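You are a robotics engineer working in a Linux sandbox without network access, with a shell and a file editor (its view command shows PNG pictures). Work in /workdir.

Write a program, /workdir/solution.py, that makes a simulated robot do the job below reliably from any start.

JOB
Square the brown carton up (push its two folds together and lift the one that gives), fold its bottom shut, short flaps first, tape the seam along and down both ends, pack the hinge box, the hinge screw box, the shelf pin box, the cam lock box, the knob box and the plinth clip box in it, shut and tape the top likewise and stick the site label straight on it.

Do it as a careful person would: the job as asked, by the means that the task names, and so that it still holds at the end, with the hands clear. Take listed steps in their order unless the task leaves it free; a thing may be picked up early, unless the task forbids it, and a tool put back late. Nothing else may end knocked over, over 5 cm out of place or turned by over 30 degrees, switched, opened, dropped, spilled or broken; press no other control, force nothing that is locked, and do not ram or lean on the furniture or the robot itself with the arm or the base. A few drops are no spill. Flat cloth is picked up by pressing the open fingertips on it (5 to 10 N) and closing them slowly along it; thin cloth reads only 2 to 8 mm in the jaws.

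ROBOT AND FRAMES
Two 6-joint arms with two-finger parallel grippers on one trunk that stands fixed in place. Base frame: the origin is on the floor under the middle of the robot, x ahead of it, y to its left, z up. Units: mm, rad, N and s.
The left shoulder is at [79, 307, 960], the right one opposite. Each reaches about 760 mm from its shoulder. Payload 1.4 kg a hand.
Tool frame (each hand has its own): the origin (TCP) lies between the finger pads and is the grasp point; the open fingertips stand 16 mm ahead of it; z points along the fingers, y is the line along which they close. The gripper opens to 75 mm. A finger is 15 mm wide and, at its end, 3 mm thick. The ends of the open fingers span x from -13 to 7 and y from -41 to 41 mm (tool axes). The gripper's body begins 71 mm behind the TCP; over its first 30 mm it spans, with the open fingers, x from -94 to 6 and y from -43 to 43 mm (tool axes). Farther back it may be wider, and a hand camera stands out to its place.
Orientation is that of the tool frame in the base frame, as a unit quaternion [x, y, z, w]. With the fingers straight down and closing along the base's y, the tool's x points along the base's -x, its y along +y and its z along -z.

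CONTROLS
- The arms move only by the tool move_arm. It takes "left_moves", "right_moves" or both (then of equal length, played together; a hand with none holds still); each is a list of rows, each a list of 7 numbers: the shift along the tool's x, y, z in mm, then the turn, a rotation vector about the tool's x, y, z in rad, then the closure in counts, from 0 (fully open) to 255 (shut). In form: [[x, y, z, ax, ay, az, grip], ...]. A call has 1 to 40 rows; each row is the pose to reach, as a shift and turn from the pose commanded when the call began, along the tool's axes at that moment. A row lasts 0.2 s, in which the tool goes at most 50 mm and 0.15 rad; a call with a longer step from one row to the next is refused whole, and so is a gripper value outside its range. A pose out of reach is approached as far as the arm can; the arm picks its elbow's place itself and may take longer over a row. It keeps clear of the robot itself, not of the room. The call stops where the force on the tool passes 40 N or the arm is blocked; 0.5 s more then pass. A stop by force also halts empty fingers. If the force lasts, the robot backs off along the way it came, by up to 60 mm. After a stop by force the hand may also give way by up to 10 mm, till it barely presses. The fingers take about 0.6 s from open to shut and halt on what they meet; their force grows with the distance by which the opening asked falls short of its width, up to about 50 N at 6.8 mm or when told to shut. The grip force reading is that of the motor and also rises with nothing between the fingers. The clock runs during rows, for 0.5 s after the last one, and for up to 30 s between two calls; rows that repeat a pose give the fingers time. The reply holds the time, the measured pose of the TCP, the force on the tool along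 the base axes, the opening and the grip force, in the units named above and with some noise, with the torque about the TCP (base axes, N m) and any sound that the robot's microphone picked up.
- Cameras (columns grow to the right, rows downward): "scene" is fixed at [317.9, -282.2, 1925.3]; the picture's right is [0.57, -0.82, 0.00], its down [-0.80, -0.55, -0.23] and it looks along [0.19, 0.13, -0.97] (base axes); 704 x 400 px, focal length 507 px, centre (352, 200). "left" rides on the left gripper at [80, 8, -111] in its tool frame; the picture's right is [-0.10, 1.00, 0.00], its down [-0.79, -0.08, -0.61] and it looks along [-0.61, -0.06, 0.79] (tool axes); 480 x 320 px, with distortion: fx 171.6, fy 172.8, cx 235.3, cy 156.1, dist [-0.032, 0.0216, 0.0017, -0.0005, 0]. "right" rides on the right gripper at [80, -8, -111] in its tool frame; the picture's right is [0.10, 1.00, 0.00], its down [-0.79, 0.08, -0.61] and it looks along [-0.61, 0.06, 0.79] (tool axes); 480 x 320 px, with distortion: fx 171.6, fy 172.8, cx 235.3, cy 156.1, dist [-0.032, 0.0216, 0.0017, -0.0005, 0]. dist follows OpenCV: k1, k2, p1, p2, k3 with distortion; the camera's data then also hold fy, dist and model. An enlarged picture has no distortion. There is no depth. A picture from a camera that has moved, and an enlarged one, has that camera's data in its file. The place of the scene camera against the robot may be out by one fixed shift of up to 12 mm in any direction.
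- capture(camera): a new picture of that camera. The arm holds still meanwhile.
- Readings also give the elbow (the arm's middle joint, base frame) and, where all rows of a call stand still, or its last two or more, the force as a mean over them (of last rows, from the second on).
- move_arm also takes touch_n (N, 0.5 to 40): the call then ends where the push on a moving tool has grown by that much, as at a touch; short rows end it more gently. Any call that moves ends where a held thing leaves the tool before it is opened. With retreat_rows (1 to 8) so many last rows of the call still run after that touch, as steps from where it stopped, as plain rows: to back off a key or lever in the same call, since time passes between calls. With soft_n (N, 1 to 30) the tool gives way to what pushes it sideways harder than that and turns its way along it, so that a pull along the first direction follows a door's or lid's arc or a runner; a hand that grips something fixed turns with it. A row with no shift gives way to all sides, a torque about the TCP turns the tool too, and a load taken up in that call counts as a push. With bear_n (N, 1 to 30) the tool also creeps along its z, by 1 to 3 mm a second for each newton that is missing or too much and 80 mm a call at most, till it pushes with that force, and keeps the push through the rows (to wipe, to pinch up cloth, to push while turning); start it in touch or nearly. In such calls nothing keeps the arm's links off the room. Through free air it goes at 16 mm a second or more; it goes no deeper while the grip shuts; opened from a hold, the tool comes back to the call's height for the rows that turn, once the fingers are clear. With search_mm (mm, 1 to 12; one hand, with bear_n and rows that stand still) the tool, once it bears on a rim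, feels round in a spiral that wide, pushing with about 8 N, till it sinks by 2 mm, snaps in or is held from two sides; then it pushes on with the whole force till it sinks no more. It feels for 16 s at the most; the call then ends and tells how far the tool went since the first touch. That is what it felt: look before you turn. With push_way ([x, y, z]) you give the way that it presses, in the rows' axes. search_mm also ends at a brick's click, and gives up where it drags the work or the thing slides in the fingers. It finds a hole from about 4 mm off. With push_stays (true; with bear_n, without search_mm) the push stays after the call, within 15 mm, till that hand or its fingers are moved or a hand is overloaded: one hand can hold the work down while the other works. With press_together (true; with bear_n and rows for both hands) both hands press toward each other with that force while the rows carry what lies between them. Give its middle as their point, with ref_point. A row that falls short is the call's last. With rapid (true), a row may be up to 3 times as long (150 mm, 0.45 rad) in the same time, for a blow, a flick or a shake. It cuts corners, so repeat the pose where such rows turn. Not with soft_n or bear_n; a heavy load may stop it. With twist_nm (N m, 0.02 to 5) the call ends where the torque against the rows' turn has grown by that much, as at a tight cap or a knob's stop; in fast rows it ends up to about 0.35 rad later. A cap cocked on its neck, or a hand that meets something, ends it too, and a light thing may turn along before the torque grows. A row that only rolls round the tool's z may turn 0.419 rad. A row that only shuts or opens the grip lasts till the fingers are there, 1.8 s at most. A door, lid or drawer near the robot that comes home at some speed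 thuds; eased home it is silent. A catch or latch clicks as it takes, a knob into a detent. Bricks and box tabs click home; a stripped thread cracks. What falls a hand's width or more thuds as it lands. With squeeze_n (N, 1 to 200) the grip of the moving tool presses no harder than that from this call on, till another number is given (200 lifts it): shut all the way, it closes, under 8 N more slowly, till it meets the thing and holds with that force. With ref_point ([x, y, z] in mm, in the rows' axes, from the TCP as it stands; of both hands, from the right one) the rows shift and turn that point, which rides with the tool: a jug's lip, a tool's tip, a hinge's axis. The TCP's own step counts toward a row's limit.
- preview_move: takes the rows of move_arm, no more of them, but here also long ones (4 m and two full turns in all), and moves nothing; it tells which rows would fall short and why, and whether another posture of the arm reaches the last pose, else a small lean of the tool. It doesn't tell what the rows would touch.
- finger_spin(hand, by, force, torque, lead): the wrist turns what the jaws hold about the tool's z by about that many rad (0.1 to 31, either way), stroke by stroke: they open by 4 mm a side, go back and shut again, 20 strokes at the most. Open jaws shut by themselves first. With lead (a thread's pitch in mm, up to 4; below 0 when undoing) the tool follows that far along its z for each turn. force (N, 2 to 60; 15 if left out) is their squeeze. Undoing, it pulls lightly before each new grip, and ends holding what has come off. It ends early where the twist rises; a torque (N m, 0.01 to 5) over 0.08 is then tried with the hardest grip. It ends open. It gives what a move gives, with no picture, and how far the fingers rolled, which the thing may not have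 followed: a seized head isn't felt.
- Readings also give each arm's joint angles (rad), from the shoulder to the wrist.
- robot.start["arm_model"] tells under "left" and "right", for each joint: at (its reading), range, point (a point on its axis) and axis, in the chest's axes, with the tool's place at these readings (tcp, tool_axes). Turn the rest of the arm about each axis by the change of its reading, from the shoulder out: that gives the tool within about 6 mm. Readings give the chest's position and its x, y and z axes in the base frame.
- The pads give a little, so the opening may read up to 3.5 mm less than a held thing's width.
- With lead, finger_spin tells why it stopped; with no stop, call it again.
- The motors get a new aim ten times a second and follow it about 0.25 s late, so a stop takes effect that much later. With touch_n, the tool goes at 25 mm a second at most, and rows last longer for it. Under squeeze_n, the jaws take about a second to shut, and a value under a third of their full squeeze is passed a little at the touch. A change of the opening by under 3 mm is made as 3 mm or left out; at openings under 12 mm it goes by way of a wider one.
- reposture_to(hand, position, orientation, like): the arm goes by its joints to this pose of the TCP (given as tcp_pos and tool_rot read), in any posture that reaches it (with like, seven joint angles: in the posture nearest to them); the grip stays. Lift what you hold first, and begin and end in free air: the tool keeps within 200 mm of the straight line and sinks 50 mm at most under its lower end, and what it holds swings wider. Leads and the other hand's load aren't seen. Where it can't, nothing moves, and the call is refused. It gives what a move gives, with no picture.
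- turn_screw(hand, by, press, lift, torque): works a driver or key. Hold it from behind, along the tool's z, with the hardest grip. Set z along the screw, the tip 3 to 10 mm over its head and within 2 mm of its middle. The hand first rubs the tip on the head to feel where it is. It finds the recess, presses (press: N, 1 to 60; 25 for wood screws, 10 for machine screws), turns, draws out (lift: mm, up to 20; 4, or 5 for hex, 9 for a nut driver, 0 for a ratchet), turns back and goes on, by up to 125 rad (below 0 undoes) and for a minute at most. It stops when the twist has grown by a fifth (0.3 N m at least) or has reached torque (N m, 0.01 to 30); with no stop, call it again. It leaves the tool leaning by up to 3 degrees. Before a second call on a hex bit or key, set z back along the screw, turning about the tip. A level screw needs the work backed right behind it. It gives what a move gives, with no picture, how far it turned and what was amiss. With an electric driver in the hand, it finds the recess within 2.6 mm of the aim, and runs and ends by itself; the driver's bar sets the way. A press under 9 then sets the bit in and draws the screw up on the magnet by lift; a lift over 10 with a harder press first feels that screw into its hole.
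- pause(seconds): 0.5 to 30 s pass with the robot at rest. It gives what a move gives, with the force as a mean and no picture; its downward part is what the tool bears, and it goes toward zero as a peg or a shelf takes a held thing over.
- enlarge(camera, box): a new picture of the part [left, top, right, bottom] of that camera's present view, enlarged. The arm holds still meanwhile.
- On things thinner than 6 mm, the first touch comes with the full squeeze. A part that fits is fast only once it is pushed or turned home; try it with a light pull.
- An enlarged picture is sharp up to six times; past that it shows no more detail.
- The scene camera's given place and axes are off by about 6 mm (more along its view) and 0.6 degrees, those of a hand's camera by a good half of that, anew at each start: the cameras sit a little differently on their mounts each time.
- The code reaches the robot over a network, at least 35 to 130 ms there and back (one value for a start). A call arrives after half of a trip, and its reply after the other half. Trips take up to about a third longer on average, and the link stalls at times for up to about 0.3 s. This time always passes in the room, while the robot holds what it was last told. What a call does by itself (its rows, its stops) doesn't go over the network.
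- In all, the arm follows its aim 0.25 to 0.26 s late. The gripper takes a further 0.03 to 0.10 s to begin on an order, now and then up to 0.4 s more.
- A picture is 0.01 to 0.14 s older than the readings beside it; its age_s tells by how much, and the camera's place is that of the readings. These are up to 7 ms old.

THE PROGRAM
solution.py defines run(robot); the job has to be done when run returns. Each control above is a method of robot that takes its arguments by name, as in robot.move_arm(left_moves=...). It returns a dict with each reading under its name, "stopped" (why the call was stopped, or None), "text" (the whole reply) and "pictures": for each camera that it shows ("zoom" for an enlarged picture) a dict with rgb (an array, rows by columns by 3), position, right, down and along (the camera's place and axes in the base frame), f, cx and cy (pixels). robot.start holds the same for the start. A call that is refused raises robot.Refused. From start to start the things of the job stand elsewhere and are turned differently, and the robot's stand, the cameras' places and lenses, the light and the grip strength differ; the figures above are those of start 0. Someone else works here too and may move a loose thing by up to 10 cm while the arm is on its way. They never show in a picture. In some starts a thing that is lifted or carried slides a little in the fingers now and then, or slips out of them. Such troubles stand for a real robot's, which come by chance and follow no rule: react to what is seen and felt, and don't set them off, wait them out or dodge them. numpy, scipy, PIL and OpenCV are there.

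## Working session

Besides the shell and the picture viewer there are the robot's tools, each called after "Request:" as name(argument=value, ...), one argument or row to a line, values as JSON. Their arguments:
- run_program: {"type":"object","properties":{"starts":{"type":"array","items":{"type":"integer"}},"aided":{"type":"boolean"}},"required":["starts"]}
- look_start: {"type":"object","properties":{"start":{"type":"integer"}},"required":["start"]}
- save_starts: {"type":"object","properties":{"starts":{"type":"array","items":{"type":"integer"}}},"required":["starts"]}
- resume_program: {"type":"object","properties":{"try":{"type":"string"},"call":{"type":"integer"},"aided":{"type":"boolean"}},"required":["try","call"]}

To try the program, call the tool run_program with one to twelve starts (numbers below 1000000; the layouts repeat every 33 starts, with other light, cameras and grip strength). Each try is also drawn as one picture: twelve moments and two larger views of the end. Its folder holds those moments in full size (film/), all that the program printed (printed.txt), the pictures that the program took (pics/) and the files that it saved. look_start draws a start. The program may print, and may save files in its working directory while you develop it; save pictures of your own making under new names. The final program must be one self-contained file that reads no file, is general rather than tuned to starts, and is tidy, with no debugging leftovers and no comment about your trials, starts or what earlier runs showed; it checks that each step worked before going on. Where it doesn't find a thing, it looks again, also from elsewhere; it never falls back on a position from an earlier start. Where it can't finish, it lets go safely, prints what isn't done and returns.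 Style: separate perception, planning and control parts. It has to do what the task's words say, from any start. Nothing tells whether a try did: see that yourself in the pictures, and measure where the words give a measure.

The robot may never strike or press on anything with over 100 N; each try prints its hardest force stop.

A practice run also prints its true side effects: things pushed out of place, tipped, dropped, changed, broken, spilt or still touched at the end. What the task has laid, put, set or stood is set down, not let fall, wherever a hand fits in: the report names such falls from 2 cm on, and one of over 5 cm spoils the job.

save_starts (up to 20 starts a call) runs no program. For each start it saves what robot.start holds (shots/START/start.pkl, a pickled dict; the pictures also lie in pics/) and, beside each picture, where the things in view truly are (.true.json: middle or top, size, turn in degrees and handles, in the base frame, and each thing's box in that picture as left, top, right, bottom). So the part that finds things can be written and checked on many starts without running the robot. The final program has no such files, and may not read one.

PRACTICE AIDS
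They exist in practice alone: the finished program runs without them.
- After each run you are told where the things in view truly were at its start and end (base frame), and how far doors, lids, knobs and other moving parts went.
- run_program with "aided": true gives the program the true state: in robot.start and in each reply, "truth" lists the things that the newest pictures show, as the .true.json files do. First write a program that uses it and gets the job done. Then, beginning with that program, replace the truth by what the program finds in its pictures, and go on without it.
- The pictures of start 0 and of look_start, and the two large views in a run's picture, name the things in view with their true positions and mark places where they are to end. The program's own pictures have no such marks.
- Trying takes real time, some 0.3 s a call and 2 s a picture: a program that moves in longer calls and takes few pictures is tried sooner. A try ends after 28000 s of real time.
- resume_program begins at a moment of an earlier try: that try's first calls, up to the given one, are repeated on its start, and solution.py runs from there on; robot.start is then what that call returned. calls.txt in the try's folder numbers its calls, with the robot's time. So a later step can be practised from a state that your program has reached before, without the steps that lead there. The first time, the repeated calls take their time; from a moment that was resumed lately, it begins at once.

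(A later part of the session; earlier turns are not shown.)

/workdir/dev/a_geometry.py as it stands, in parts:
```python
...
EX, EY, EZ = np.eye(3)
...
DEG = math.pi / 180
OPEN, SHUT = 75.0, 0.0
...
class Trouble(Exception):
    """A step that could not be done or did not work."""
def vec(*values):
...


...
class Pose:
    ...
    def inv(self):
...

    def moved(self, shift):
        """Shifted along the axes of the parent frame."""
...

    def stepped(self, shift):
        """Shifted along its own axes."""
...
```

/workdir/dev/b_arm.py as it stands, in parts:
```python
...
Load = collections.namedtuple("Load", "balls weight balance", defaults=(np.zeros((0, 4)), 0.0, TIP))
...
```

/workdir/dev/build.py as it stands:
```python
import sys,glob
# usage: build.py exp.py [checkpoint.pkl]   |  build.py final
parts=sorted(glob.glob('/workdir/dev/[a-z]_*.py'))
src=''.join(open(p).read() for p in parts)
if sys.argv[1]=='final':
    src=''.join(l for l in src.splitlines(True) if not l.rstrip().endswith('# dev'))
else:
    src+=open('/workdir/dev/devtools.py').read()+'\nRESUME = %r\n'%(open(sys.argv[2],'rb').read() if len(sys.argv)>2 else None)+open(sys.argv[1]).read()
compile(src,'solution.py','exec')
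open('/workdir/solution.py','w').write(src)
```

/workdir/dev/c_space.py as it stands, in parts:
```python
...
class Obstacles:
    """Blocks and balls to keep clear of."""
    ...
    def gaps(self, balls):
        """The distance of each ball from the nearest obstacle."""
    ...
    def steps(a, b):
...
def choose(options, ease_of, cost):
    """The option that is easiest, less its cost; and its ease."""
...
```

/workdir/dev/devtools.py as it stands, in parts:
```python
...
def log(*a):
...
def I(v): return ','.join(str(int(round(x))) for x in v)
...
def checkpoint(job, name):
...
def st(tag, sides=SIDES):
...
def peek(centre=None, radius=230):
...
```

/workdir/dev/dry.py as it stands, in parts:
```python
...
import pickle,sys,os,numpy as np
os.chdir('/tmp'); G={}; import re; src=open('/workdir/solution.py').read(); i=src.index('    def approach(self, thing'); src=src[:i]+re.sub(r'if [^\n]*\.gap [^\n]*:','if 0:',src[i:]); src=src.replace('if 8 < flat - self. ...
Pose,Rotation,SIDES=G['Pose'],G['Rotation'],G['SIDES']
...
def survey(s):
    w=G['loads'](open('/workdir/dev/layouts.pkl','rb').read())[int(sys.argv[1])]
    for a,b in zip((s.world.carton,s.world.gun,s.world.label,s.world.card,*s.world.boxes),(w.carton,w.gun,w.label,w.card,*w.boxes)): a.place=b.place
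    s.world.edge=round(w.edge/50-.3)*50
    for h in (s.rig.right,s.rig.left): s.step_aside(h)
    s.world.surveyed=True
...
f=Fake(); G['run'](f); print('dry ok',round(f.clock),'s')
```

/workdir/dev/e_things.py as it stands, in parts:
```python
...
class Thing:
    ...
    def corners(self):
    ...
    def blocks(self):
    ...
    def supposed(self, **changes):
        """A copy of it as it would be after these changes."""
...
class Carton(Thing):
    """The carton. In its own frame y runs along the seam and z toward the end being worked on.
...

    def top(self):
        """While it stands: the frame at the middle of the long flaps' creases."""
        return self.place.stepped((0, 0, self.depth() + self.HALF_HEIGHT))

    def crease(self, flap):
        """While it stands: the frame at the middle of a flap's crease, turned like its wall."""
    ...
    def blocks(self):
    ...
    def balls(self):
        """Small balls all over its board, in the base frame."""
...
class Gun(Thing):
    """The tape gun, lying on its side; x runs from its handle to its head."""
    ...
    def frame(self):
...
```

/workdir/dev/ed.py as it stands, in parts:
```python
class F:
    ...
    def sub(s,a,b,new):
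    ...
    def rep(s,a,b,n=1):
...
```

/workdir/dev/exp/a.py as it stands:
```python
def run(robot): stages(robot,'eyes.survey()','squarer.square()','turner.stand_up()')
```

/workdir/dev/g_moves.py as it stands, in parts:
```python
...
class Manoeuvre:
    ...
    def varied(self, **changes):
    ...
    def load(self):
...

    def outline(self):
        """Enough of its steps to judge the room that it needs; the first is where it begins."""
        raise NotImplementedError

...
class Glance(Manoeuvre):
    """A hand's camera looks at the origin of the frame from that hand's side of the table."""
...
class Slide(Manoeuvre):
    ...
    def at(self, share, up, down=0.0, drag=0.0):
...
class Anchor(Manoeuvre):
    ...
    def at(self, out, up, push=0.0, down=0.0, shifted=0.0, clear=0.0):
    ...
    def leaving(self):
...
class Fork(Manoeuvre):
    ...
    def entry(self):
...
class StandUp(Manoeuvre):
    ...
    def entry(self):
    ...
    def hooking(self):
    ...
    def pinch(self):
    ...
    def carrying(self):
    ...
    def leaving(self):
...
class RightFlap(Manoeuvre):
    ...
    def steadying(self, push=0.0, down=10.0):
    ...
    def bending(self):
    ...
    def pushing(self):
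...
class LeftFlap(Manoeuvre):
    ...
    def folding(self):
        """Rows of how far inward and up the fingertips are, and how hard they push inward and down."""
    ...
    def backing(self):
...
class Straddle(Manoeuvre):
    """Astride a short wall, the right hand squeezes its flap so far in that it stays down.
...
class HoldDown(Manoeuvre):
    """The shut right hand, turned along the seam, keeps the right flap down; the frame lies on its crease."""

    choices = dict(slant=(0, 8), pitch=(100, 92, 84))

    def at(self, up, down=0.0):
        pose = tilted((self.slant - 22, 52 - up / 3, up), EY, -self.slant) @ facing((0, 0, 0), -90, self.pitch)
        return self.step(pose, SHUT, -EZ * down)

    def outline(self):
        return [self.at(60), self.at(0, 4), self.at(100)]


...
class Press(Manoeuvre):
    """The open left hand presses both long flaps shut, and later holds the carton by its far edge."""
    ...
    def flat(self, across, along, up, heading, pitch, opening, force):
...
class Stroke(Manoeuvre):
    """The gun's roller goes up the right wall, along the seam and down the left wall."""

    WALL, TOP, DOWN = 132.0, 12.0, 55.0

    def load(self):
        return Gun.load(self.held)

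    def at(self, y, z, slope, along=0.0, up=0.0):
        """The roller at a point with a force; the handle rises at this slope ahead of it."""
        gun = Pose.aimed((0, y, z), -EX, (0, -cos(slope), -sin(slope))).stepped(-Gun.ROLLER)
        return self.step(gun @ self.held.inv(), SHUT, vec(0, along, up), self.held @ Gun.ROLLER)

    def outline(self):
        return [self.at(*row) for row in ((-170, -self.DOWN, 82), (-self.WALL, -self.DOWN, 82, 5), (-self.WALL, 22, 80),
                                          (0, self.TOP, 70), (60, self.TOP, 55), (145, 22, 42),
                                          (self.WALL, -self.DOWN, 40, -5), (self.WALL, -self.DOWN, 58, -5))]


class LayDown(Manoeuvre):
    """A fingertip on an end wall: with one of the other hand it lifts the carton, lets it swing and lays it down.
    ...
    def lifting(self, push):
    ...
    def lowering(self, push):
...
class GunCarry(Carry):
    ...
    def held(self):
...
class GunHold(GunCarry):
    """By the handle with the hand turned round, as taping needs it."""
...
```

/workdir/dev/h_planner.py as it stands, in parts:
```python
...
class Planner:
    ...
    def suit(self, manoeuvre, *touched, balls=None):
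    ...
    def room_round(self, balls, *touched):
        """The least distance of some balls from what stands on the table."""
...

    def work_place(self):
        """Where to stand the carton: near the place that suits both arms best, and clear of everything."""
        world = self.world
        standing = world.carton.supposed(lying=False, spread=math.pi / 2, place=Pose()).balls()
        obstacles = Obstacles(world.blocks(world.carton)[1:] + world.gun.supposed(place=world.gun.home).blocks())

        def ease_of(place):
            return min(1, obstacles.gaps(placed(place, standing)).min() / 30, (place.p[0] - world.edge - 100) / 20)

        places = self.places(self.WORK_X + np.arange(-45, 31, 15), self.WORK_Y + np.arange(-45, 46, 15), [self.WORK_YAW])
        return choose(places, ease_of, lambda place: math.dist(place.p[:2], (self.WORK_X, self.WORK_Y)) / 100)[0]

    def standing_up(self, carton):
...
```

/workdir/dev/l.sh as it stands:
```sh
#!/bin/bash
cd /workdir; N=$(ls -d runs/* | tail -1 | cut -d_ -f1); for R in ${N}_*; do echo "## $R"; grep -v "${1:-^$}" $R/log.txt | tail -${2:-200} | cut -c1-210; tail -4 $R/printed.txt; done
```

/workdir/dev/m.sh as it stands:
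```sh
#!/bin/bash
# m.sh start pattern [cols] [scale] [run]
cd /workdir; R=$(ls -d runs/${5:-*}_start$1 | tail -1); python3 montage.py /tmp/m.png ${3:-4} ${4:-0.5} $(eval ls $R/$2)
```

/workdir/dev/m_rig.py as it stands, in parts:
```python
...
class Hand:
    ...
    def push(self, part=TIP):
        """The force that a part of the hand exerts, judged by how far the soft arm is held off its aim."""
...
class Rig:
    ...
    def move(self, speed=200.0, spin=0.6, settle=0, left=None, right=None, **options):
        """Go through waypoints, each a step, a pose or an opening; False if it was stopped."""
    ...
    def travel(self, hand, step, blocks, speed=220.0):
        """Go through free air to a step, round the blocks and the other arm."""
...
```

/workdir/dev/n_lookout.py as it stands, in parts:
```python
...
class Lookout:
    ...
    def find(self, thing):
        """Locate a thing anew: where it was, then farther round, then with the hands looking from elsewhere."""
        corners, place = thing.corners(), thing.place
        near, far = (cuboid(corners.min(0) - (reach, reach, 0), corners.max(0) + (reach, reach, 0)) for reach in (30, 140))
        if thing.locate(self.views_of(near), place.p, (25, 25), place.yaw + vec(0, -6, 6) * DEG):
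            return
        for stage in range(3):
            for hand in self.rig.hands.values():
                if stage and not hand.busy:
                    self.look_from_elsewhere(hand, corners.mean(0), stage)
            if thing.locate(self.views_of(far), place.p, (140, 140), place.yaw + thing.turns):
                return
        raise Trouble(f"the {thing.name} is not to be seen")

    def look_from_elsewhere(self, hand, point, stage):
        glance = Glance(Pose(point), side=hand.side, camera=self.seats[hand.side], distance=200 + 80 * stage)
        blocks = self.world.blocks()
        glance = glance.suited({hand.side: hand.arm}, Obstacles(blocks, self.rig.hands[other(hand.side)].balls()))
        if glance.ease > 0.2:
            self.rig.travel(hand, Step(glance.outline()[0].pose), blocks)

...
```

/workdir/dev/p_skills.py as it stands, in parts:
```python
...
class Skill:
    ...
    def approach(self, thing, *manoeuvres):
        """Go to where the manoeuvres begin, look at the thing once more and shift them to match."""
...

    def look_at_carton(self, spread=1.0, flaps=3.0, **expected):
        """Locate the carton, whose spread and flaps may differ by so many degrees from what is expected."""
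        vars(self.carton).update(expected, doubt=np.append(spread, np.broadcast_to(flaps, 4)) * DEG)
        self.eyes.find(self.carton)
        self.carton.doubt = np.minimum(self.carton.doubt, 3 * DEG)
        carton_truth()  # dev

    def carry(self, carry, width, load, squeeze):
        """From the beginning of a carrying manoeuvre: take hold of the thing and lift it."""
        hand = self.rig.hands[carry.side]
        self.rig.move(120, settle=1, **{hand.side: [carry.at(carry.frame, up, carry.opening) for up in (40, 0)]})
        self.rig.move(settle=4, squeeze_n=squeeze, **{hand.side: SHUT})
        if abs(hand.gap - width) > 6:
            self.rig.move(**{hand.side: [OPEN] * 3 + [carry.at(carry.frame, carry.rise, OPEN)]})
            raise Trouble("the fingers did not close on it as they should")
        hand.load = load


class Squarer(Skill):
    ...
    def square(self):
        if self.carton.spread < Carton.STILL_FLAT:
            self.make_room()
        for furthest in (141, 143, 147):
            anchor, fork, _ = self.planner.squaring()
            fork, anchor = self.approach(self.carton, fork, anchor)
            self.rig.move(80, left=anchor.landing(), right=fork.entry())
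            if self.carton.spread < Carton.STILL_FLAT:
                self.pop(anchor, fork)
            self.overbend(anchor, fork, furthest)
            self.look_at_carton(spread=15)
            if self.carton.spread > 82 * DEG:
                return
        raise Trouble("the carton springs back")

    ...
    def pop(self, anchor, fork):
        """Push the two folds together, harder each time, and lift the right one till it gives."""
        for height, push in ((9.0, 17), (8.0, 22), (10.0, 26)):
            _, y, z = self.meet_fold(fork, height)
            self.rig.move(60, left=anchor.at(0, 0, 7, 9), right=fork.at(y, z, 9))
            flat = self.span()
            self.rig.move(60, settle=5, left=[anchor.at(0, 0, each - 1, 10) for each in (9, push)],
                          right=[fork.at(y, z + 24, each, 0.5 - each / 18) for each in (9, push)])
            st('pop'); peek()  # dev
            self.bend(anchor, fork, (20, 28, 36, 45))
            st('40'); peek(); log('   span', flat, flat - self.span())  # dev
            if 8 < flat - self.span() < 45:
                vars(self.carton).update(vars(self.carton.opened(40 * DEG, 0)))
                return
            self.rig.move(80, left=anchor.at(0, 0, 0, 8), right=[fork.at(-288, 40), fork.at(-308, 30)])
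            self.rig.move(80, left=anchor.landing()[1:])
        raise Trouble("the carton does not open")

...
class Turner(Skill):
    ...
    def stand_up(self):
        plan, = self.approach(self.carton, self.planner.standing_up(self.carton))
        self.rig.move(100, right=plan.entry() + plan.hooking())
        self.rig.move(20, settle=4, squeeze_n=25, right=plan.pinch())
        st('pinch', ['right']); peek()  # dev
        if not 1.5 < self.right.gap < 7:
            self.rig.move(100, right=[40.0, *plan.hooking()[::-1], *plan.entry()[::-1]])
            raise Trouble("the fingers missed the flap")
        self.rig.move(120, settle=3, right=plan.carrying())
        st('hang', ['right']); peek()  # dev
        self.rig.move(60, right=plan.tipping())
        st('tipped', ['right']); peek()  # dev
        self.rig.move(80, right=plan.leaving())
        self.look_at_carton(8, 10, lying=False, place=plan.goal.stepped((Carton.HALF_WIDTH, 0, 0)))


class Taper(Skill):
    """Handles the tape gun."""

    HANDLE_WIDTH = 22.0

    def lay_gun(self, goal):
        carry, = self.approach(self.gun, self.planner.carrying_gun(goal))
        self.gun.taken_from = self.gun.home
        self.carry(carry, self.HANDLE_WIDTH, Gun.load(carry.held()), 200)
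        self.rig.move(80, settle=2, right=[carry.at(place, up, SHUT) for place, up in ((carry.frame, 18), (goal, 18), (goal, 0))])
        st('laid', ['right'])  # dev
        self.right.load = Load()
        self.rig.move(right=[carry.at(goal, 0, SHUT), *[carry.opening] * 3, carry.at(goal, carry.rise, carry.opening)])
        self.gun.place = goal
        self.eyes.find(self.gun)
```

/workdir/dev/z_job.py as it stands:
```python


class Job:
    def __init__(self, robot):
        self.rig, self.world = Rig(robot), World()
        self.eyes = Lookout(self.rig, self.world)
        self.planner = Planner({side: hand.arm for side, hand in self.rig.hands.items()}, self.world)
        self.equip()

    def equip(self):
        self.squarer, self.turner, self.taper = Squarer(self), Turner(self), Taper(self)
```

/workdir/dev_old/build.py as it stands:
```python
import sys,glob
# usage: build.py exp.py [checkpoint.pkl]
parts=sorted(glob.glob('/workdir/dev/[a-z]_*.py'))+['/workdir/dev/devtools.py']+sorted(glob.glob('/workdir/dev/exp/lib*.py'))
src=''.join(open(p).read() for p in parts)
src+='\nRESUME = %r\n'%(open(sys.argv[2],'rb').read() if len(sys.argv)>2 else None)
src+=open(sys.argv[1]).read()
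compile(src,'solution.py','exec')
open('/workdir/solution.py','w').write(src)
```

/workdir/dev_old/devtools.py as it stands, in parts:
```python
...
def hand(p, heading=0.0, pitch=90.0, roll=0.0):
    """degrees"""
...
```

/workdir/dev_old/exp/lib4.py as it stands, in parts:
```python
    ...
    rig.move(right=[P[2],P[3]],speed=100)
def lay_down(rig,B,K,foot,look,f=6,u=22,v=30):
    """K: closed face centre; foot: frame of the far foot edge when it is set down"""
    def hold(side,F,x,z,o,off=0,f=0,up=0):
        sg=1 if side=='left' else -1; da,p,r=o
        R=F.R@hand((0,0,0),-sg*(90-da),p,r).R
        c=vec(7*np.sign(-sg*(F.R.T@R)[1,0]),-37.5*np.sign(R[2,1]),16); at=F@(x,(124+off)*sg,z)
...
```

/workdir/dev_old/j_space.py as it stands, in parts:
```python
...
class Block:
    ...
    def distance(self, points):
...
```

View /tmp/m.png

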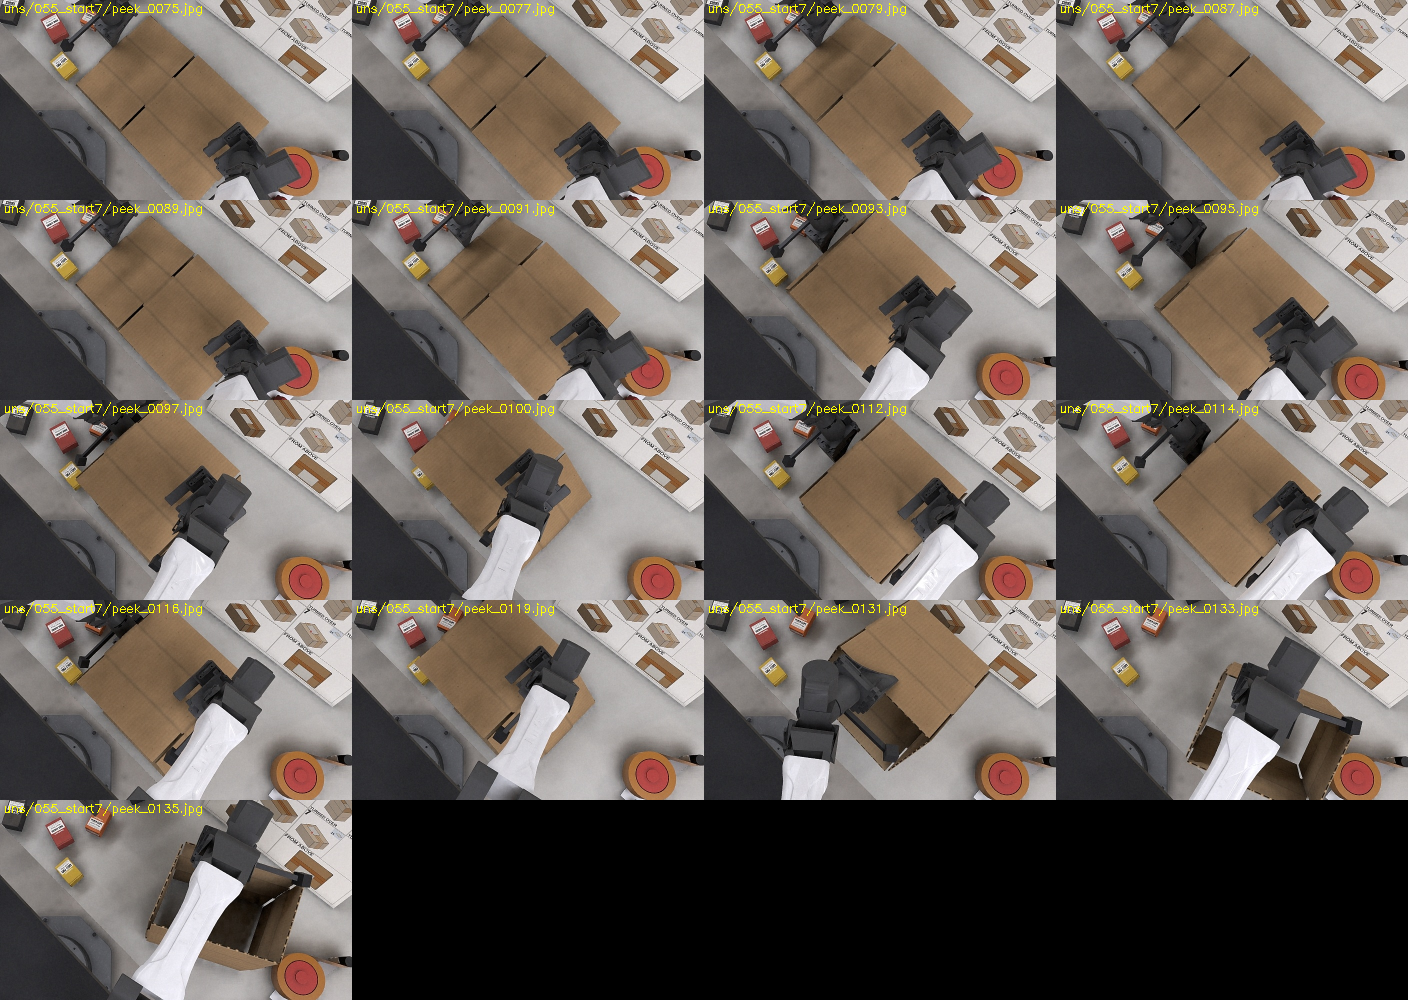

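```bash
cd /workdir/dev; cat > /tmp/e.py <<'EOF'
import sys; sys.path.insert(0,'/workdir/dev')
from ed import F
with F('n_lookout.py') as f:
    f.rep("self.look_from_elsewhere(hand, corners.mean(0), stage)","self.watch(hand, corners.mean(0), 200 + 80 * stage)")
    f.rep('''    def look_from_elsewhere(self, hand, point, stage):
        glance = Glance(Pose(point), side=hand.side, camera=self.seats[hand.side], distance=200 + 80 * stage)''',
'''    def watch(self, hand, point, distance):
        """Where there is room, take a hand to where its camera sees a point from this distance."""
        glance = Glance(Pose(point), side=hand.side, camera=self.seats[hand.side], distance=distance)''')
with F('h_planner.py') as f:
    f.rep('''    def work_place(self):''','''    def holding_gun(self, place):
        return self.suit(GunHold(place, goal=place), self.world.gun)

    def gun_parking(self):
        """Where to lay the gun so that it can be taken for taping and is out of the carton's way."""
        world = self.world
        carton = Obstacles(world.carton.blocks())

        def ease_of(place):
            found = min(1, (carton.gaps(Gun.load(place.moved(EZ * Gun.MIDDLE_HEIGHT)).balls).min() - 30) / 30)
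            for manoeuvre in (self.holding_gun, self.carrying_gun):
                found = found - 1 if found < 0 else min(found, manoeuvre(place).ease)
            return found

        places = self.places(range(380, 501, 30), range(-490, -611, -30), vec(35, 45, 55, 65) * DEG)
        return choose(places, ease_of, lambda place: math.dist(place.p[:2], (410, -550)) / 400)[0]

    def work_place(self):''')
    f.s+='''
    def laying_down(self):
        """For both hands, the manoeuvre that lays the carton down with its open end toward the robot."""
        world, carton = self.world, self.world.carton
        foot = carton.place.stepped((Carton.HALF_WIDTH, 0, 0))

        @functools.cache
        def suited(goal, side):
            return self.suit(LayDown(foot, goal=goal, side=side), carton)

        def ease_of(goal):
            laid = carton.laid_down(goal)
            found = min(1, self.room_round(laid.balls(), carton) / 40, (laid.corners()[:, 0].min() - world.edge - 5) / 20)
            for side in SIDES:
                found = found - 1 if found < 0 else min(found, suited(goal, side).ease)
            return found if found < 0 else min(found, self.standing_up(laid).ease)

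        goals = self.places(range(290, 441, 25), range(-200, -291, -30), vec(5, 14) * DEG)
        best, _ = choose(goals, ease_of, lambda goal: math.dist(goal.p[:2], (365, -245)) / 400)
        return [suited(best, side) for side in SIDES]
'''
with F('e_things.py') as f:
    f.rep('''    def top(self):''','''    def laid_down(self, edge):
        """How it would lie with its shut end away from the robot and the end of its lowest flap at this frame."""
        return self.supposed(lying=True, other_end_shut=True, spread=math.pi - self.spread, flaps=np.zeros(4),
                             place=edge.stepped((self.FLAP + self.HALF_HEIGHT, 0, 0)))

    def top(self):''')
with F('g_moves.py') as f:
    f.rep("    WALL, TOP, DOWN = 132.0, 12.0, 55.0\n","    WALL, TOP, DOWN = 134.0, 14.0, 52.0\n    WALL_PUSH, TOP_PUSH = 5.3, 7.0\n")
    f.rep('''    def outline(self):
        return [self.at(*row) for row in ((-170''','''    def rising(self, wall):
        return [self.at(wall, -self.DOWN, 82, self.WALL_PUSH), self.at(wall, -8, 82, self.WALL_PUSH, 2)]

    def over_first_corner(self, wall):
        return [self.at(wall, -4, 82), self.at(wall - 4, 24, 80), self.at(wall + 24, 24, 76), self.at(wall + 24, self.TOP, 76)]

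    def along(self, top, *rows):
        return [self.at(y, top, slope, 2, -self.TOP_PUSH) for y, slope in rows]

    def over_last_corner(self, wall, top):
        return [self.at(wall + y, top + z, 42) for y, z in ((-24, 0), (-17, 10), (14, 5), (14, -24), (0, -24))]

    def sinking(self, wall, top):
        return [self.at(wall, top - 24, 42, -self.WALL_PUSH), self.at(wall, top - self.TOP - self.DOWN, 40, -self.WALL_PUSH, -2)]

    def outline(self):
        return [self.at(*row) for row in ((-170''')
with F('p_skills.py') as f:
    f.rep('''    def look_at_carton(self, spread=1.0, flaps=3.0, **expected):
        """Locate the carton, whose spread and flaps may differ by so many degrees from what is expected."""
        vars(self.carton).update(expected, doubt=np.append(spread, np.broadcast_to(flaps, 4)) * DEG)''',
'''    def look_at_carton(self, spread_doubt=1.0, flap_doubt=3.0, **expected):
        """Locate the carton, whose spread and flaps may differ by so many degrees from what is expected."""
        vars(self.carton).update(expected, doubt=np.append(spread_doubt, np.broadcast_to(flap_doubt, 4)) * DEG)''')
    f.rep("self.look_at_carton(spread=15)","self.look_at_carton(15)")
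    f.rep('''    def carry(self, carry, width, load, squeeze):''','''    def pinch(self, hand, step, squeeze, way_back):
        """Shut the fingers on a flap."""
        self.rig.move(20, settle=4, squeeze_n=squeeze, **{hand.side: step})
        st('pinch', [hand.side])  # dev
        if not 1.5 < hand.gap < 7:
            self.rig.move(100, **{hand.side: [40.0, 40.0, *way_back]})
            raise Trouble("the fingers missed the flap")

    def carry(self, carry, width, load, squeeze):''')
    f.sub("        self.rig.move(20, settle=4, squeeze_n=25, right=plan.pinch())","        self.rig.move(120, settle=3, right=plan.carrying())",
"        self.pinch(self.right, plan.pinch(), 25, plan.hooking()[::-1] + plan.entry()[::-1])\n")
    for t in ('75','shift','108'): f.rep(f"        st('{t}'); peek()  # dev\n","")
    f.rep("            st('pop'); peek()  # dev\n","")
    f.rep("        st('hang', ['right']); peek()  # dev\n","")
    f.rep('''class Taper(Skill):''','''    def lay_down(self):
        left, right = self.approach(self.carton, *self.planner.laying_down())

        def both(speed, steps_of, settle=2):
            self.rig.move(speed, settle=settle, left=steps_of(left), right=steps_of(right))
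            st('lay'); peek()  # dev

        both(40, lambda plan: [plan.at(0, 0, off=12), plan.at(0, 0, off=-2), plan.at(0, 0, push=6)])
        both(100, lambda plan: plan.lifting(6))
        both(80, lambda plan: plan.lowering(6))
        both(80, lambda plan: [plan.at(1, 90), plan.at(1, 90, off=40)], 0)
        self.look_at_carton(2, 5, **vars(self.carton.laid_down(left.goal)))


class Folder(Skill):
    """Folds the flaps of the end that faces up, the short ones first."""

    def fold(self):
        self.bend_short_flaps()
        self.tuck_left_flap()
        self.crease_far_flap()
        self.crease_near_flap()

    def plan(self, kind, flap, **given):
        return self.planner.suit(kind(self.carton.crease(flap), **given), self.carton)

    def bend_short_flaps(self):
        right, left = self.approach(self.carton, self.plan(RightFlap, Carton.RIGHT), self.plan(LeftFlap, Carton.LEFT))
        self.rig.move(100, right=right.entry())
        self.pinch(self.right, right.steadying(down=0), 25, right.entry()[:1])
        rows = left.folding()
        self.rig.move(60, settle=3, left=[left.at(*row) for row in rows], right=[right.steadying(row[2]) for row in rows])
        st('left flap'); peek()  # dev
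        self.rig.move(100, left=left.leaving() + left.backing(), right=right.steadying())
        self.rig.move(60, 0.4, right=right.bending())
        self.rig.move(60, settle=3, right=right.pushing())
        st('right flap'); peek()  # dev
        self.rig.move(100, left=left.backing()[0], right=right.leaving() + right.entry()[:1])
        self.carton.flaps = vec(64, 54, 0, 0) * DEG
        self.eyes.watch(self.left, self.carton.top().p, 430)
        self.look_at_carton(4, (10, 10, 3, 3))

    def tuck_left_flap(self):
        """Overbend the left flap so that it stays down by itself."""
        straddle, = self.approach(self.carton, self.plan(Straddle, Carton.LEFT, inward=-1))
        self.rig.move(80, right=[straddle.at(*row) for row in Straddle.SQUEEZING[:3]])
        st('straddle', ['right']); peek()  # dev
        self.rig.move(30, settle=5, right=[straddle.at(*row) for row in Straddle.SQUEEZING[3:]])
        st('squeezed', ['right']); peek()  # dev
        self.rig.move(100, right=[straddle.at(*row) for row in Straddle.LEAVING])
        self.carton.flaps[Carton.LEFT] = 82 * DEG
        self.look_at_carton(4, (10, 3, 3, 3))

    def crease_far_flap(self):
        """The right hand keeps the right flap down till the far flap reaches over it."""
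        hold, flap = self.approach(self.carton, self.plan(HoldDown, Carton.RIGHT), self.plan(LongFlap, Carton.FAR, inward=-1))
        self.take_flap(flap)
        self.rig.move(60, settle=1, right=[hold.at(35), hold.at(0, 4)])
        st('held'); peek()  # dev
        self.rig.move(80, left=[flap.at(angle, down=10) for angle in (15, 30, 45)])
        st('far 45'); peek()  # dev
        self.rig.move(100, right=[hold.at(0), hold.at(100)])
        self.finish_crease(flap, Carton.FAR, 45)

    def crease_near_flap(self):
        flap, = self.approach(self.carton, self.plan(LongFlap, Carton.NEAR, inward=1))
        self.take_flap(flap)
        self.finish_crease(flap, Carton.NEAR, 0)

    def take_flap(self, flap):
        self.rig.move(100, left=flap.at(0, 40))
        self.pinch(self.left, flap.at(0), 35, flap.outline()[:1])
        self.rig.move(80, left=flap.at(0, down=10))

    def finish_crease(self, flap, which, angle):
        self.rig.move(80, settle=3, left=[flap.at(each, down=10) for each in np.linspace(angle, 80, 7)])
        st('80', ['left']); peek()  # dev
        self.rig.move(80, left=[flap.at(each, down=down) for each, down in ((70, 8), (60, 5), (50, 2), (40, 0))])
        self.rig.move(100, left=[30.0, 30.0, flap.outline()[-1]])
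        self.carton.flaps[[Carton.RIGHT, which]] = 84 * DEG, 40 * DEG
        self.eyes.watch(self.right, self.carton.top().p, 400)
        self.look_at_carton(3, (3, 3, 10, 10))


class Taper(Skill):''')
    f.rep("\n\n\n    def lay_down","\n\n    def lay_down")
    f.s+='''
    def park_gun(self):
        self.lay_gun(self.planner.gun_parking())

    def tape(self):
        hold, = self.approach(self.gun, self.planner.holding_gun(self.gun.place))
        self.carry(hold, self.HANDLE_WIDTH, Gun.load(hold.held()), 200)
        self.gun.place, self.right.busy = None, True
        self.rig.move(60, right=hold.at(hold.frame, hold.rise, SHUT))
        st('gun up', ['right'])  # dev
        top = self.carton.top()
        stroke, press = self.approach(self.carton, self.planner.suit(Stroke(top, held=hold.held()), self.carton),
                                      self.planner.suit(Press(top), self.carton))
        self.rig.move(80, settle=1, left=[press.flat(*row) for row in Press.SHUTTING])
        st('pressed', ['left']); peek()  # dev
        self.left.busy = True
        self.look_at_carton(3, 2, flaps=np.full(4, math.pi / 2))
        checkpoint(self.job, 'pressed' + str(int(self.carton.other_end_shut)))  # dev
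        self.stroke(stroke.varied(frame=self.carton.top()), press)
        self.left.busy = False
        self.rig.travel(self.right, hold.at(hold.frame, hold.rise, SHUT), self.world.blocks())
        self.rig.move(60, settle=2, right=hold.at(hold.frame, 0, SHUT))
        self.right.load, self.gun.place, self.right.busy = Load(), hold.frame, False
        self.rig.move(right=[hold.at(hold.frame, 0, SHUT), *[hold.opening] * 3, hold.at(hold.frame, hold.rise, hold.opening)])
        self.eyes.find(self.gun)
        self.look_at_carton(3, 5)

    def stroke(self, stroke, press):
        def roll(speed, steps):
            self.rig.move(speed, settle=1, right=steps)
            log('   roller', I(stroke.frame.inv() @ self.right.at @ steps[0].part), 'push', stroke.frame.R.T @ self.right.push(steps[0].part)); peek(self.right.at @ steps[0].part, 140)  # dev
            return stroke.frame.inv() @ self.right.at @ steps[0].part

        wall = roll(50, [stroke.at(-Stroke.WALL, -Stroke.DOWN, 82, push) for push in (0, 4)])[1]
        roll(40, stroke.rising(wall))
        top = roll(60, stroke.over_first_corner(wall) + [stroke.at(wall + 24, Stroke.TOP, 76, 0, -Stroke.TOP_PUSH)])[2]
        roll(70, stroke.along(top, (-70, 72), (4, 70)))
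        astride = press.varied(frame=stroke.frame)
        self.rig.move(120, settle=1, left=[*(press.flat(*row) for row in Press.LIFTING),
                                           *(astride.astride(*row) for row in ((60,), (10,), (0,), (0, 18)))])
        wall += 2 * Stroke.WALL
        top = roll(70, stroke.along(top, (60, 55), (wall - 24, 42)))[2]
        wall = roll(60, stroke.over_last_corner(wall, top) + [stroke.at(wall, top - 24, 42, -4)])[1]
        low = roll(40, stroke.sinking(wall, top))[2]
        roll(40, [stroke.at(wall, low, 50, -4)])
        roll(40, [stroke.at(wall, low, 58, -4)])
        roll(80, [stroke.at(*row) for row in ((wall + 5, low, 58), (wall + 25, low, 50), (wall + 25, 50, 50), (0, 70, 70))])
        self.rig.move(120, left=[astride.astride(0), astride.astride(60)])
'''
with F('dry.py') as f: f.rep("i=src.index('    def approach(self, thing')","i=src.index('    def approach(self, thing')")
EOF
python3 /tmp/e.py; echo "def run(robot): stages(robot,'eyes.survey()','squarer.square()','turner.stand_up()','taper.park_gun()','folder.fold()','taper.tape()','turner.lay_down()','turner.stand_up( )')" > exp/a.py
sed -i 's/Turner(self), Taper(self)/Turner(self), Taper(self)\n        self.folder = Folder(self)/' z_job.py
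sed -i "s/checkpoint(job, re.sub(r'\\\\W', '', name.split('.')\[-1\]))/checkpoint(job, re.sub(r'\\\\W', '', name.split('.')[-1].replace(' ', '2')))/" devtools.py; tail -4 devtools.py
python3 build.py exp/a.py; export OMP_NUM_THREADS=1; for s in 18 7; do (time timeout 500 python3 dry.py $s) 2>&1 | grep -v '^$\|user\|sys' | tr '\n' ';' & done; wait
```

```text
    try:
        for name in names:
            eval('job.' + name); checkpoint(job, re.sub(r'\W', '', name.split('.')[-1].replace(' ', '2')))
    except Trouble as e: log('TROUBLE', e)
plan Fork(56) 1.00;plan Anchor(85 22) 0.86;plan StandUp(30 70 -90) 0.98;plan GunCarry(75) 1.00;plan RightFlap(61) 1.00;plan LeftFlap(42 -85) 1.00;plan Straddle(80) 0.98;plan HoldDown(8 84) 0.08;plan LongFlap(12) 1.00;plan LongFlap(12) 1.00;plan GunHold(105) 1.00;plan Stroke() 1.00;plan Press(-105 15) 1.00;plan LayDown(80 80 48) 1.00;plan LayDown(40 60 48) 1.00;plan StandUp(35 80 -90) 1.00;dry ok 275 s;real	0m8.164s;plan GunCarry(75) 1.00;plan Slide(80 10 -40) 1.00;plan Slide(80 10 0) 1.00;plan Fork(88) 1.00;plan Anchor(55 22) 0.93;plan StandUp(45 70 -90) 0.49;plan GunCarry(75) 1.00;plan RightFlap(61) 1.00;plan LeftFlap(42 -85) 1.00;plan Straddle(80) 0.98;plan HoldDown(8 84) 0.08;plan LongFlap(12) 1.00;plan LongFlap(12) 1.00;plan GunHold(105) 1.00;plan Stroke() 1.00;plan Press(-105 15) 1.00;plan LayDown(80 80 48) 1.00;plan LayDown(40 50 48) 1.00;plan StandUp(40 75 90) 1.00;dry ok 290 s;real	0m23.170s;
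```

```bash
cd /workdir/dev; sed -i 's/slant=(0, 8), pitch=(100, 92, 84)/slant=(8, 14, 20), pitch=(100, 92, 84)/' g_moves.py; python3 build.py exp/a.py; export OMP_NUM_THREADS=1; timeout 500 python3 dry.py 7 | grep Hold
```

```text
plan HoldDown(20 92) 1.00
plan GunHold(105) 1.00
```

Request:
run_program(
  starts=[7,18],
  aided=true,
)

```text
start 7: the program ran to its end; ended at 191 s after 116 calls; force stops 0; side effects: none; picture: runs/056_start7/film.png
truly, at the start (base frame, mm): brown carton middle [411.0, -120.0, 742.0], turned -90.0 degrees; hinge box middle [405.0, 319.0, 758.0], turned -64.0 degrees; brown carton inside top [366.0, -120.0, 828.0], turned -90.0 degrees; hinge screw box middle [342.0, 158.0, 756.0], turned 165.0 degrees; shelf pin box middle [289.0, 64.0, 754.0], turned 177.0 degrees; cam lock box middle [524.0, 317.0, 757.0], turned -144.0 degrees; knob box middle [295.0, 280.0, 759.0], turned 122.0 degrees; plinth clip box middle [437.0, 108.0, 757.0], turned -72.0 degrees; site label middle [580.0, 127.0, 815.0], turned -111.0 degrees; brown carton left bottom flap middle [321.0, -84.0, 749.0], turned to 0.0 degrees (shut 90.0, open 0.0); brown carton front bottom flap middle [317.0, -119.0, 742.0], turned to 0.0 degrees (shut 90.0, open 0.0); brown carton left wall middle [411.0, -85.0, 749.0], turned to 2.0 degrees (shut 90.0, open 0.0); brown carton back bottom flap middle [316.0, -289.0, 752.0], turned to 0.0 degrees (shut 90.0, open 0.0); brown carton left top flap middle [501.0, -86.0, 749.0], turned to 0.0 degrees (shut 90.0, open 0.0); brown carton front top flap middle [505.0, -121.0, 742.0], turned to 0.0 degrees (shut 90.0, open 0.0); brown carton back wall middle [410.0, -290.0, 752.0], turned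 to 178.0 degrees (shut 90.0, open 0.0)
truly, at the end (base frame, mm): brown carton middle [363.0, -296.0, 876.0], turned -67.0 degrees; hinge box middle [405.0, 319.0, 758.0], turned -64.0 degrees; brown carton inside top [443.0, -261.0, 921.0], turned -67.0 degrees; hinge screw box middle [342.0, 158.0, 756.0], turned 165.0 degrees; shelf pin box middle [289.0, 64.0, 754.0], turned 177.0 degrees; cam lock box middle [524.0, 317.0, 757.0], turned -144.0 degrees; knob box middle [295.0, 280.0, 759.0], turned 122.0 degrees; plinth clip box middle [437.0, 108.0, 757.0], turned -72.0 degrees; site label middle [580.0, 127.0, 815.0], turned -111.0 degrees; label feeder middle [604.0, 118.0, 777.0], turned -111.0 degrees; red tape gun middle [453.0, -515.0, 769.0], turned 1.0 degrees; brown carton right bottom flap middle [493.0, -379.0, 966.0], turned to 0.0 degrees (shut 90.0, open 0.0); brown carton right wall middle [493.0, -378.0, 876.0], turned to 86.2 degrees (shut 90.0, open 0.0); brown carton left wall middle [397.0, -155.0, 876.0], turned to 86.2 degrees (shut 90.0, open 0.0); brown carton left bottom flap middle [397.0, -155.0, 966.0], turned to -0.0 degrees (shut 90.0, open 0.0); brown carton left top flap middle [397.0, -155.0, 787.0], turned to -0.0 degrees (shut 90.0, open 0.0)
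truly, parts that move: brown carton left bottom flap turns from 90 (shut) to 0 (open) degrees: 0 at the start, 0 to 0 on the way, -0 at the end; brown carton front bottom flap turns from 90 (shut) to 0 (open) degrees: 0 at the start, 0 to 0 on the way, -0 at the end; brown carton left wall turns from 90 (shut) to 0 (open) degrees: 2 at the start, 2 to 135 on the way, 86.2 at the end; brown carton back bottom flap turns from 90 (shut) to 0 (open) degrees: 0 at the start, -1.4 to 0.3 on the way, 0.3 at the end; brown carton left top flap turns from 90 (shut) to 0 (open) degrees: 0 at the start, 0 to 0 on the way, -0 at the end; brown carton front top flap turns from 90 (shut) to 0 (open) degrees: 0 at the start, 0 to 1.3 on the way, 1.3 at the end; brown carton back wall turns from 90 (shut) to 0 (open) degrees: 178 at the start, 45 to 178 on the way, 93.8 at the end; brown carton back top flap turns from 90 (shut) to 0 (open) degrees: 0 at the start, 0 to 0.3 on the way, 0.3 at the end

start 18: the program ran to its end; ended at 196 s after 107 calls; force stops 0; side effects: none; picture: runs/056_start18/film.png
truly, at the start (base frame, mm): brown carton middle [341.0, -184.0, 742.0], turned -97.0 degrees; hinge box middle [475.0, 243.0, 758.0], turned 13.0 degrees; brown carton inside top [297.0, -179.0, 828.0], turned -97.0 degrees; hinge screw box middle [308.0, 283.0, 756.0], turned -134.0 degrees; shelf pin box middle [281.0, 28.0, 754.0], turned -76.0 degrees; cam lock box middle [323.0, 178.0, 757.0], turned -85.0 degrees; knob box middle [421.0, 137.0, 759.0], turned -129.0 degrees; plinth clip box middle [428.0, -1.0, 757.0], turned 60.0 degrees; site label middle [550.0, 93.0, 815.0], turned -85.0 degrees; brown carton left wall middle [346.0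, -149.0, 749.0], turned to 2.0 degrees (shut 90.0, open 0.0); brown carton front top flap middle [435.0, -196.0, 742.0], turned to 0.0 degrees (shut 90.0, open 0.0); brown carton left top flap middle [435.0, -161.0, 749.0], turned to 0.0 degrees (shut 90.0, open 0.0); brown carton back wall middle [320.0, -353.0, 752.0], turned to 178.0 degrees (shut 90.0, open 0.0); brown carton back top flap middle [413.0, -365.0, 752.0], turned to 0.0 degrees (shut 90.0, open 0.0); brown carton front bottom flap middle [248.0, -172.0, 742.0], turned to 0.0 degrees (shut 90.0, open 0.0); brown carton left bottom flap middle [257.0, -138.0, 749.0], turned to 0.0 degrees (shut 90.0, open 0.0)
truly, at the end (base frame, mm): brown carton middle [353.0, -229.0, 742.0], turned -93.0 degrees; hinge box middle [475.0, 243.0, 758.0], turned 13.0 degrees; brown carton inside top [309.0, -227.0, 828.0], turned -93.0 degrees; hinge screw box middle [308.0, 283.0, 756.0], turned -134.0 degrees; shelf pin box middle [281.0, 28.0, 754.0], turned -76.0 degrees; cam lock box middle [323.0, 178.0, 757.0], turned -85.0 degrees; knob box middle [421.0, 137.0, 759.0], turned -129.0 degrees; plinth clip box middle [428.0, -1.0, 757.0], turned 60.0 degrees; site label middle [550.0, 93.0, 815.0], turned -85.0 degrees; brown carton back wall middle [353.0, -226.0, 915.0], turned to 89.0 degrees (shut 90.0, open 0.0); brown carton back bottom flap middle [260.0, -221.0, 915.0], turned to 0.0 degrees (shut 90.0, open 0.0); brown carton back top flap middle [447.0, -232.0, 915.0], turned to 0.0 degrees (shut 90.0, open 0.0); brown carton right wall middle [347.0, -350.0, 829.0], turned to 91.0 degrees (shut 90.0, open 0.0); brown carton right bottom flap middle [257.0, -344.0, 829.0], turned to -0.0 degrees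 (shut 90.0, open 0.0); brown carton right top flap middle [436.0, -355.0, 829.0], turned to -0.0 degrees (shut 90.0, open 0.0); brown carton left wall middle [360.0, -106.0, 829.0], turned to 91.0 degrees (shut 90.0, open 0.0)
truly, parts that move: brown carton left wall turns from 90 (shut) to 0 (open) degrees: 2 at the start, 2 to 135 on the way, 91 at the end; brown carton front top flap turns from 90 (shut) to 0 (open) degrees: 0 at the start, 0 to 0 on the way, 0 at the end; brown carton left top flap turns from 90 (shut) to 0 (open) degrees: 0 at the start, 0 to 0 on the way, 0 at the end; brown carton back wall turns from 90 (shut) to 0 (open) degrees: 178 at the start, 45 to 178 on the way, 89 at the end; brown carton back top flap turns from 90 (shut) to 0 (open) degrees: 0 at the start, 0 to 0 on the way, 0 at the end; brown carton front bottom flap turns from 90 (shut) to 0 (open) degrees: 0 at the start, 0 to 0 on the way, 0 at the end; brown carton left bottom flap turns from 90 (shut) to 0 (open) degrees: 0 at the start, 0 to 0 on the way, 0 at the end; brown carton back bottom flap turns from 90 (shut) to 0 (open) degrees: 0 at the start, 0 to 0 on the way, 0 at the end
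solution.py:35: RuntimeWarning: invalid value encountered in divide
  return v / np.linalg.norm(v)
```

```bash
cd /workdir; dev/l.sh '^$' 150; dev/m.sh 7 'peek_*.jpg' 5 0.45
```

```text
## runs/056_start18
== checkpoint survey call 63 t109
plan GunCarry(75) 1.00
[66]  saw tape gun by sr [0.53, 0.9, 0.9, 0.9] at 452,-583/15 moved 0,0/1.5
[69] laid | r tip 403,-649,760 lag -12,3,-13 push 0,0,-1 g21.8
[72]  saw tape gun by sr [0.53, 0.94, 0.94, 0.94] at 451,-614/16 moved -1,-1/0.8
plan Slide(80 10 -40) 1.00
plan Slide(80 10 0) 1.00
[77]  saw carton by srl [0.68, 0.88, 0.87, 0.88] at 331,-267/-7 moved 0,0/-0.2 spread 3 flaps 0,0,0,0
[83]  saw carton by srl [0.68, 0.85, 0.85, 0.86] at 347,-281/-4 moved -19,11/2.8 spread 3 flaps 0,-2,3,2
    truth: carton 354,-198,742 yaw -94.0 tilt 0, bw 178, lw 2
plan Fork(88) 1.00
plan Anchor(65 22) 0.95
[88]  saw carton by srl [0.65, 0.84, 0.84, 0.84] at 347,-281/-4 moved 0,0/0.1 spread 3 flaps 0,-2,3,3
[95] 40 | l tip 365,-67,744 lag 19,-1,22 push 2,-7,-11 g0.0 | r tip 341,-405,855 lag 7,-35,-4 push 0,7,-1 g75.0
    truth: carton 356,-189,742 yaw -94.0 tilt 0, bw 144, lw 36
   span 405.40 15.92
[101] over | l tip 381,81,870 lag 1,1,-3 push -1,1,1 g0.0 | r tip 360,-168,879 lag 5,3,39 push 1,6,-22 g74.5
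    truth: carton 355,-205,742 yaw -94.0 tilt 0, bw 45, lw 135, rw 135
[106]  saw carton by srl [0.39, 0.78, 0.78, 0.78] at 354,-226/-3 moved 0,-26/1.1 spread 91 flaps 0,0,1,5
    truth: carton 353,-229,742 yaw -93.0 tilt 0, bw 89, lw 91, rw 91
== checkpoint square call 107 t196
plan StandUp(30 75 -90) -1.00
TROUBLE the right hand has no room for its work
solution.py:35: RuntimeWarning: invalid value encountered in divide
  return v / np.linalg.norm(v)
## runs/056_start7
== checkpoint survey call 63 t109
plan Fork(64) 1.00
plan Anchor(85 22) 0.86
[68]  saw carton by srl [0.71, 0.9, 0.9, 0.9] at 411,-201/0 moved 0,0/0.0 spread 2 flaps 0,0,0,0
[75] 40 | l tip 417,14,742 lag 9,7,19 push 0,-5,-9 g0.0 | r tip 405,-326,855 lag 11,-34,0 push 0,8,-1 g74.9
    truth: carton 410,-111,742 yaw -91.0 tilt 0, bw 144, lw 36
   span 404.42 15.55
[81] over | l tip 419,107,869 lag 1,-2,-2 push 0,1,1 g0.0 | r tip 435,-125,881 lag 34,18,43 push 3,2,-13 g74.5
    truth: carton 418,-161,742 yaw -91.0 tilt 0, bw 45, lw 135, rw 135
[86]  saw carton by srl [0.39, 0.83, 0.65, 0.82] at 412,-202/-1 moved 1,-33/-1.1 spread 92 flaps 0,-2,1,-3
    truth: carton 411,-206,742 yaw -92.0 tilt 0, bw 89, lw 91, rw 91
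== checkpoint square call 87 t159
plan StandUp(30 70 -90) 0.95
[91]  saw carton by srl [0.42, 0.75, 0.75, 0.75] at 412,-203/-1 moved 0,-1/-0.1 spread 91 flaps 1,0,-1,-2
[93] pinch | r tip 432,-200,1006 lag 0,1,-2 push -1,0,1 g3.1
[95] tipped | r tip 530,-228,990 lag 0,-1,-1 push 0,0,0 g49.9
    truth: carton 363,-296,876 yaw -67.0 tilt 90, bw 94, lw 86, rw 86
[100]  saw carton by srl [0.3, 0.72, 0.72, 0.72] at 447,-262/24 moved -13,-7/2.1 spread 86 flaps 1,-2,-3,0
    truth: carton 363,-296,876 yaw -67.0 tilt 90, bw 94, lw 86
== checkpoint stand_up call 101 t180
plan GunCarry(75) 1.00
[105]  saw tape gun by srl [0.3, 0.37, 0.37, 0.37] FAILED
[108]  saw tape gun by srl [0.29, 0.39, 0.39, 0.38] FAILED
[112]  saw tape gun by srl [0.32, 0.43, 0.44, 0.43] FAILED
[116]  saw tape gun by srl [0.35, 0.44, 0.44, 0.43] FAILED
TROUBLE the tape gun is not to be seen
```

```bash
cd /workdir; dev/m.sh 7 'saw_01*.jpg' 1 0.8
```

```text
(no output)
```

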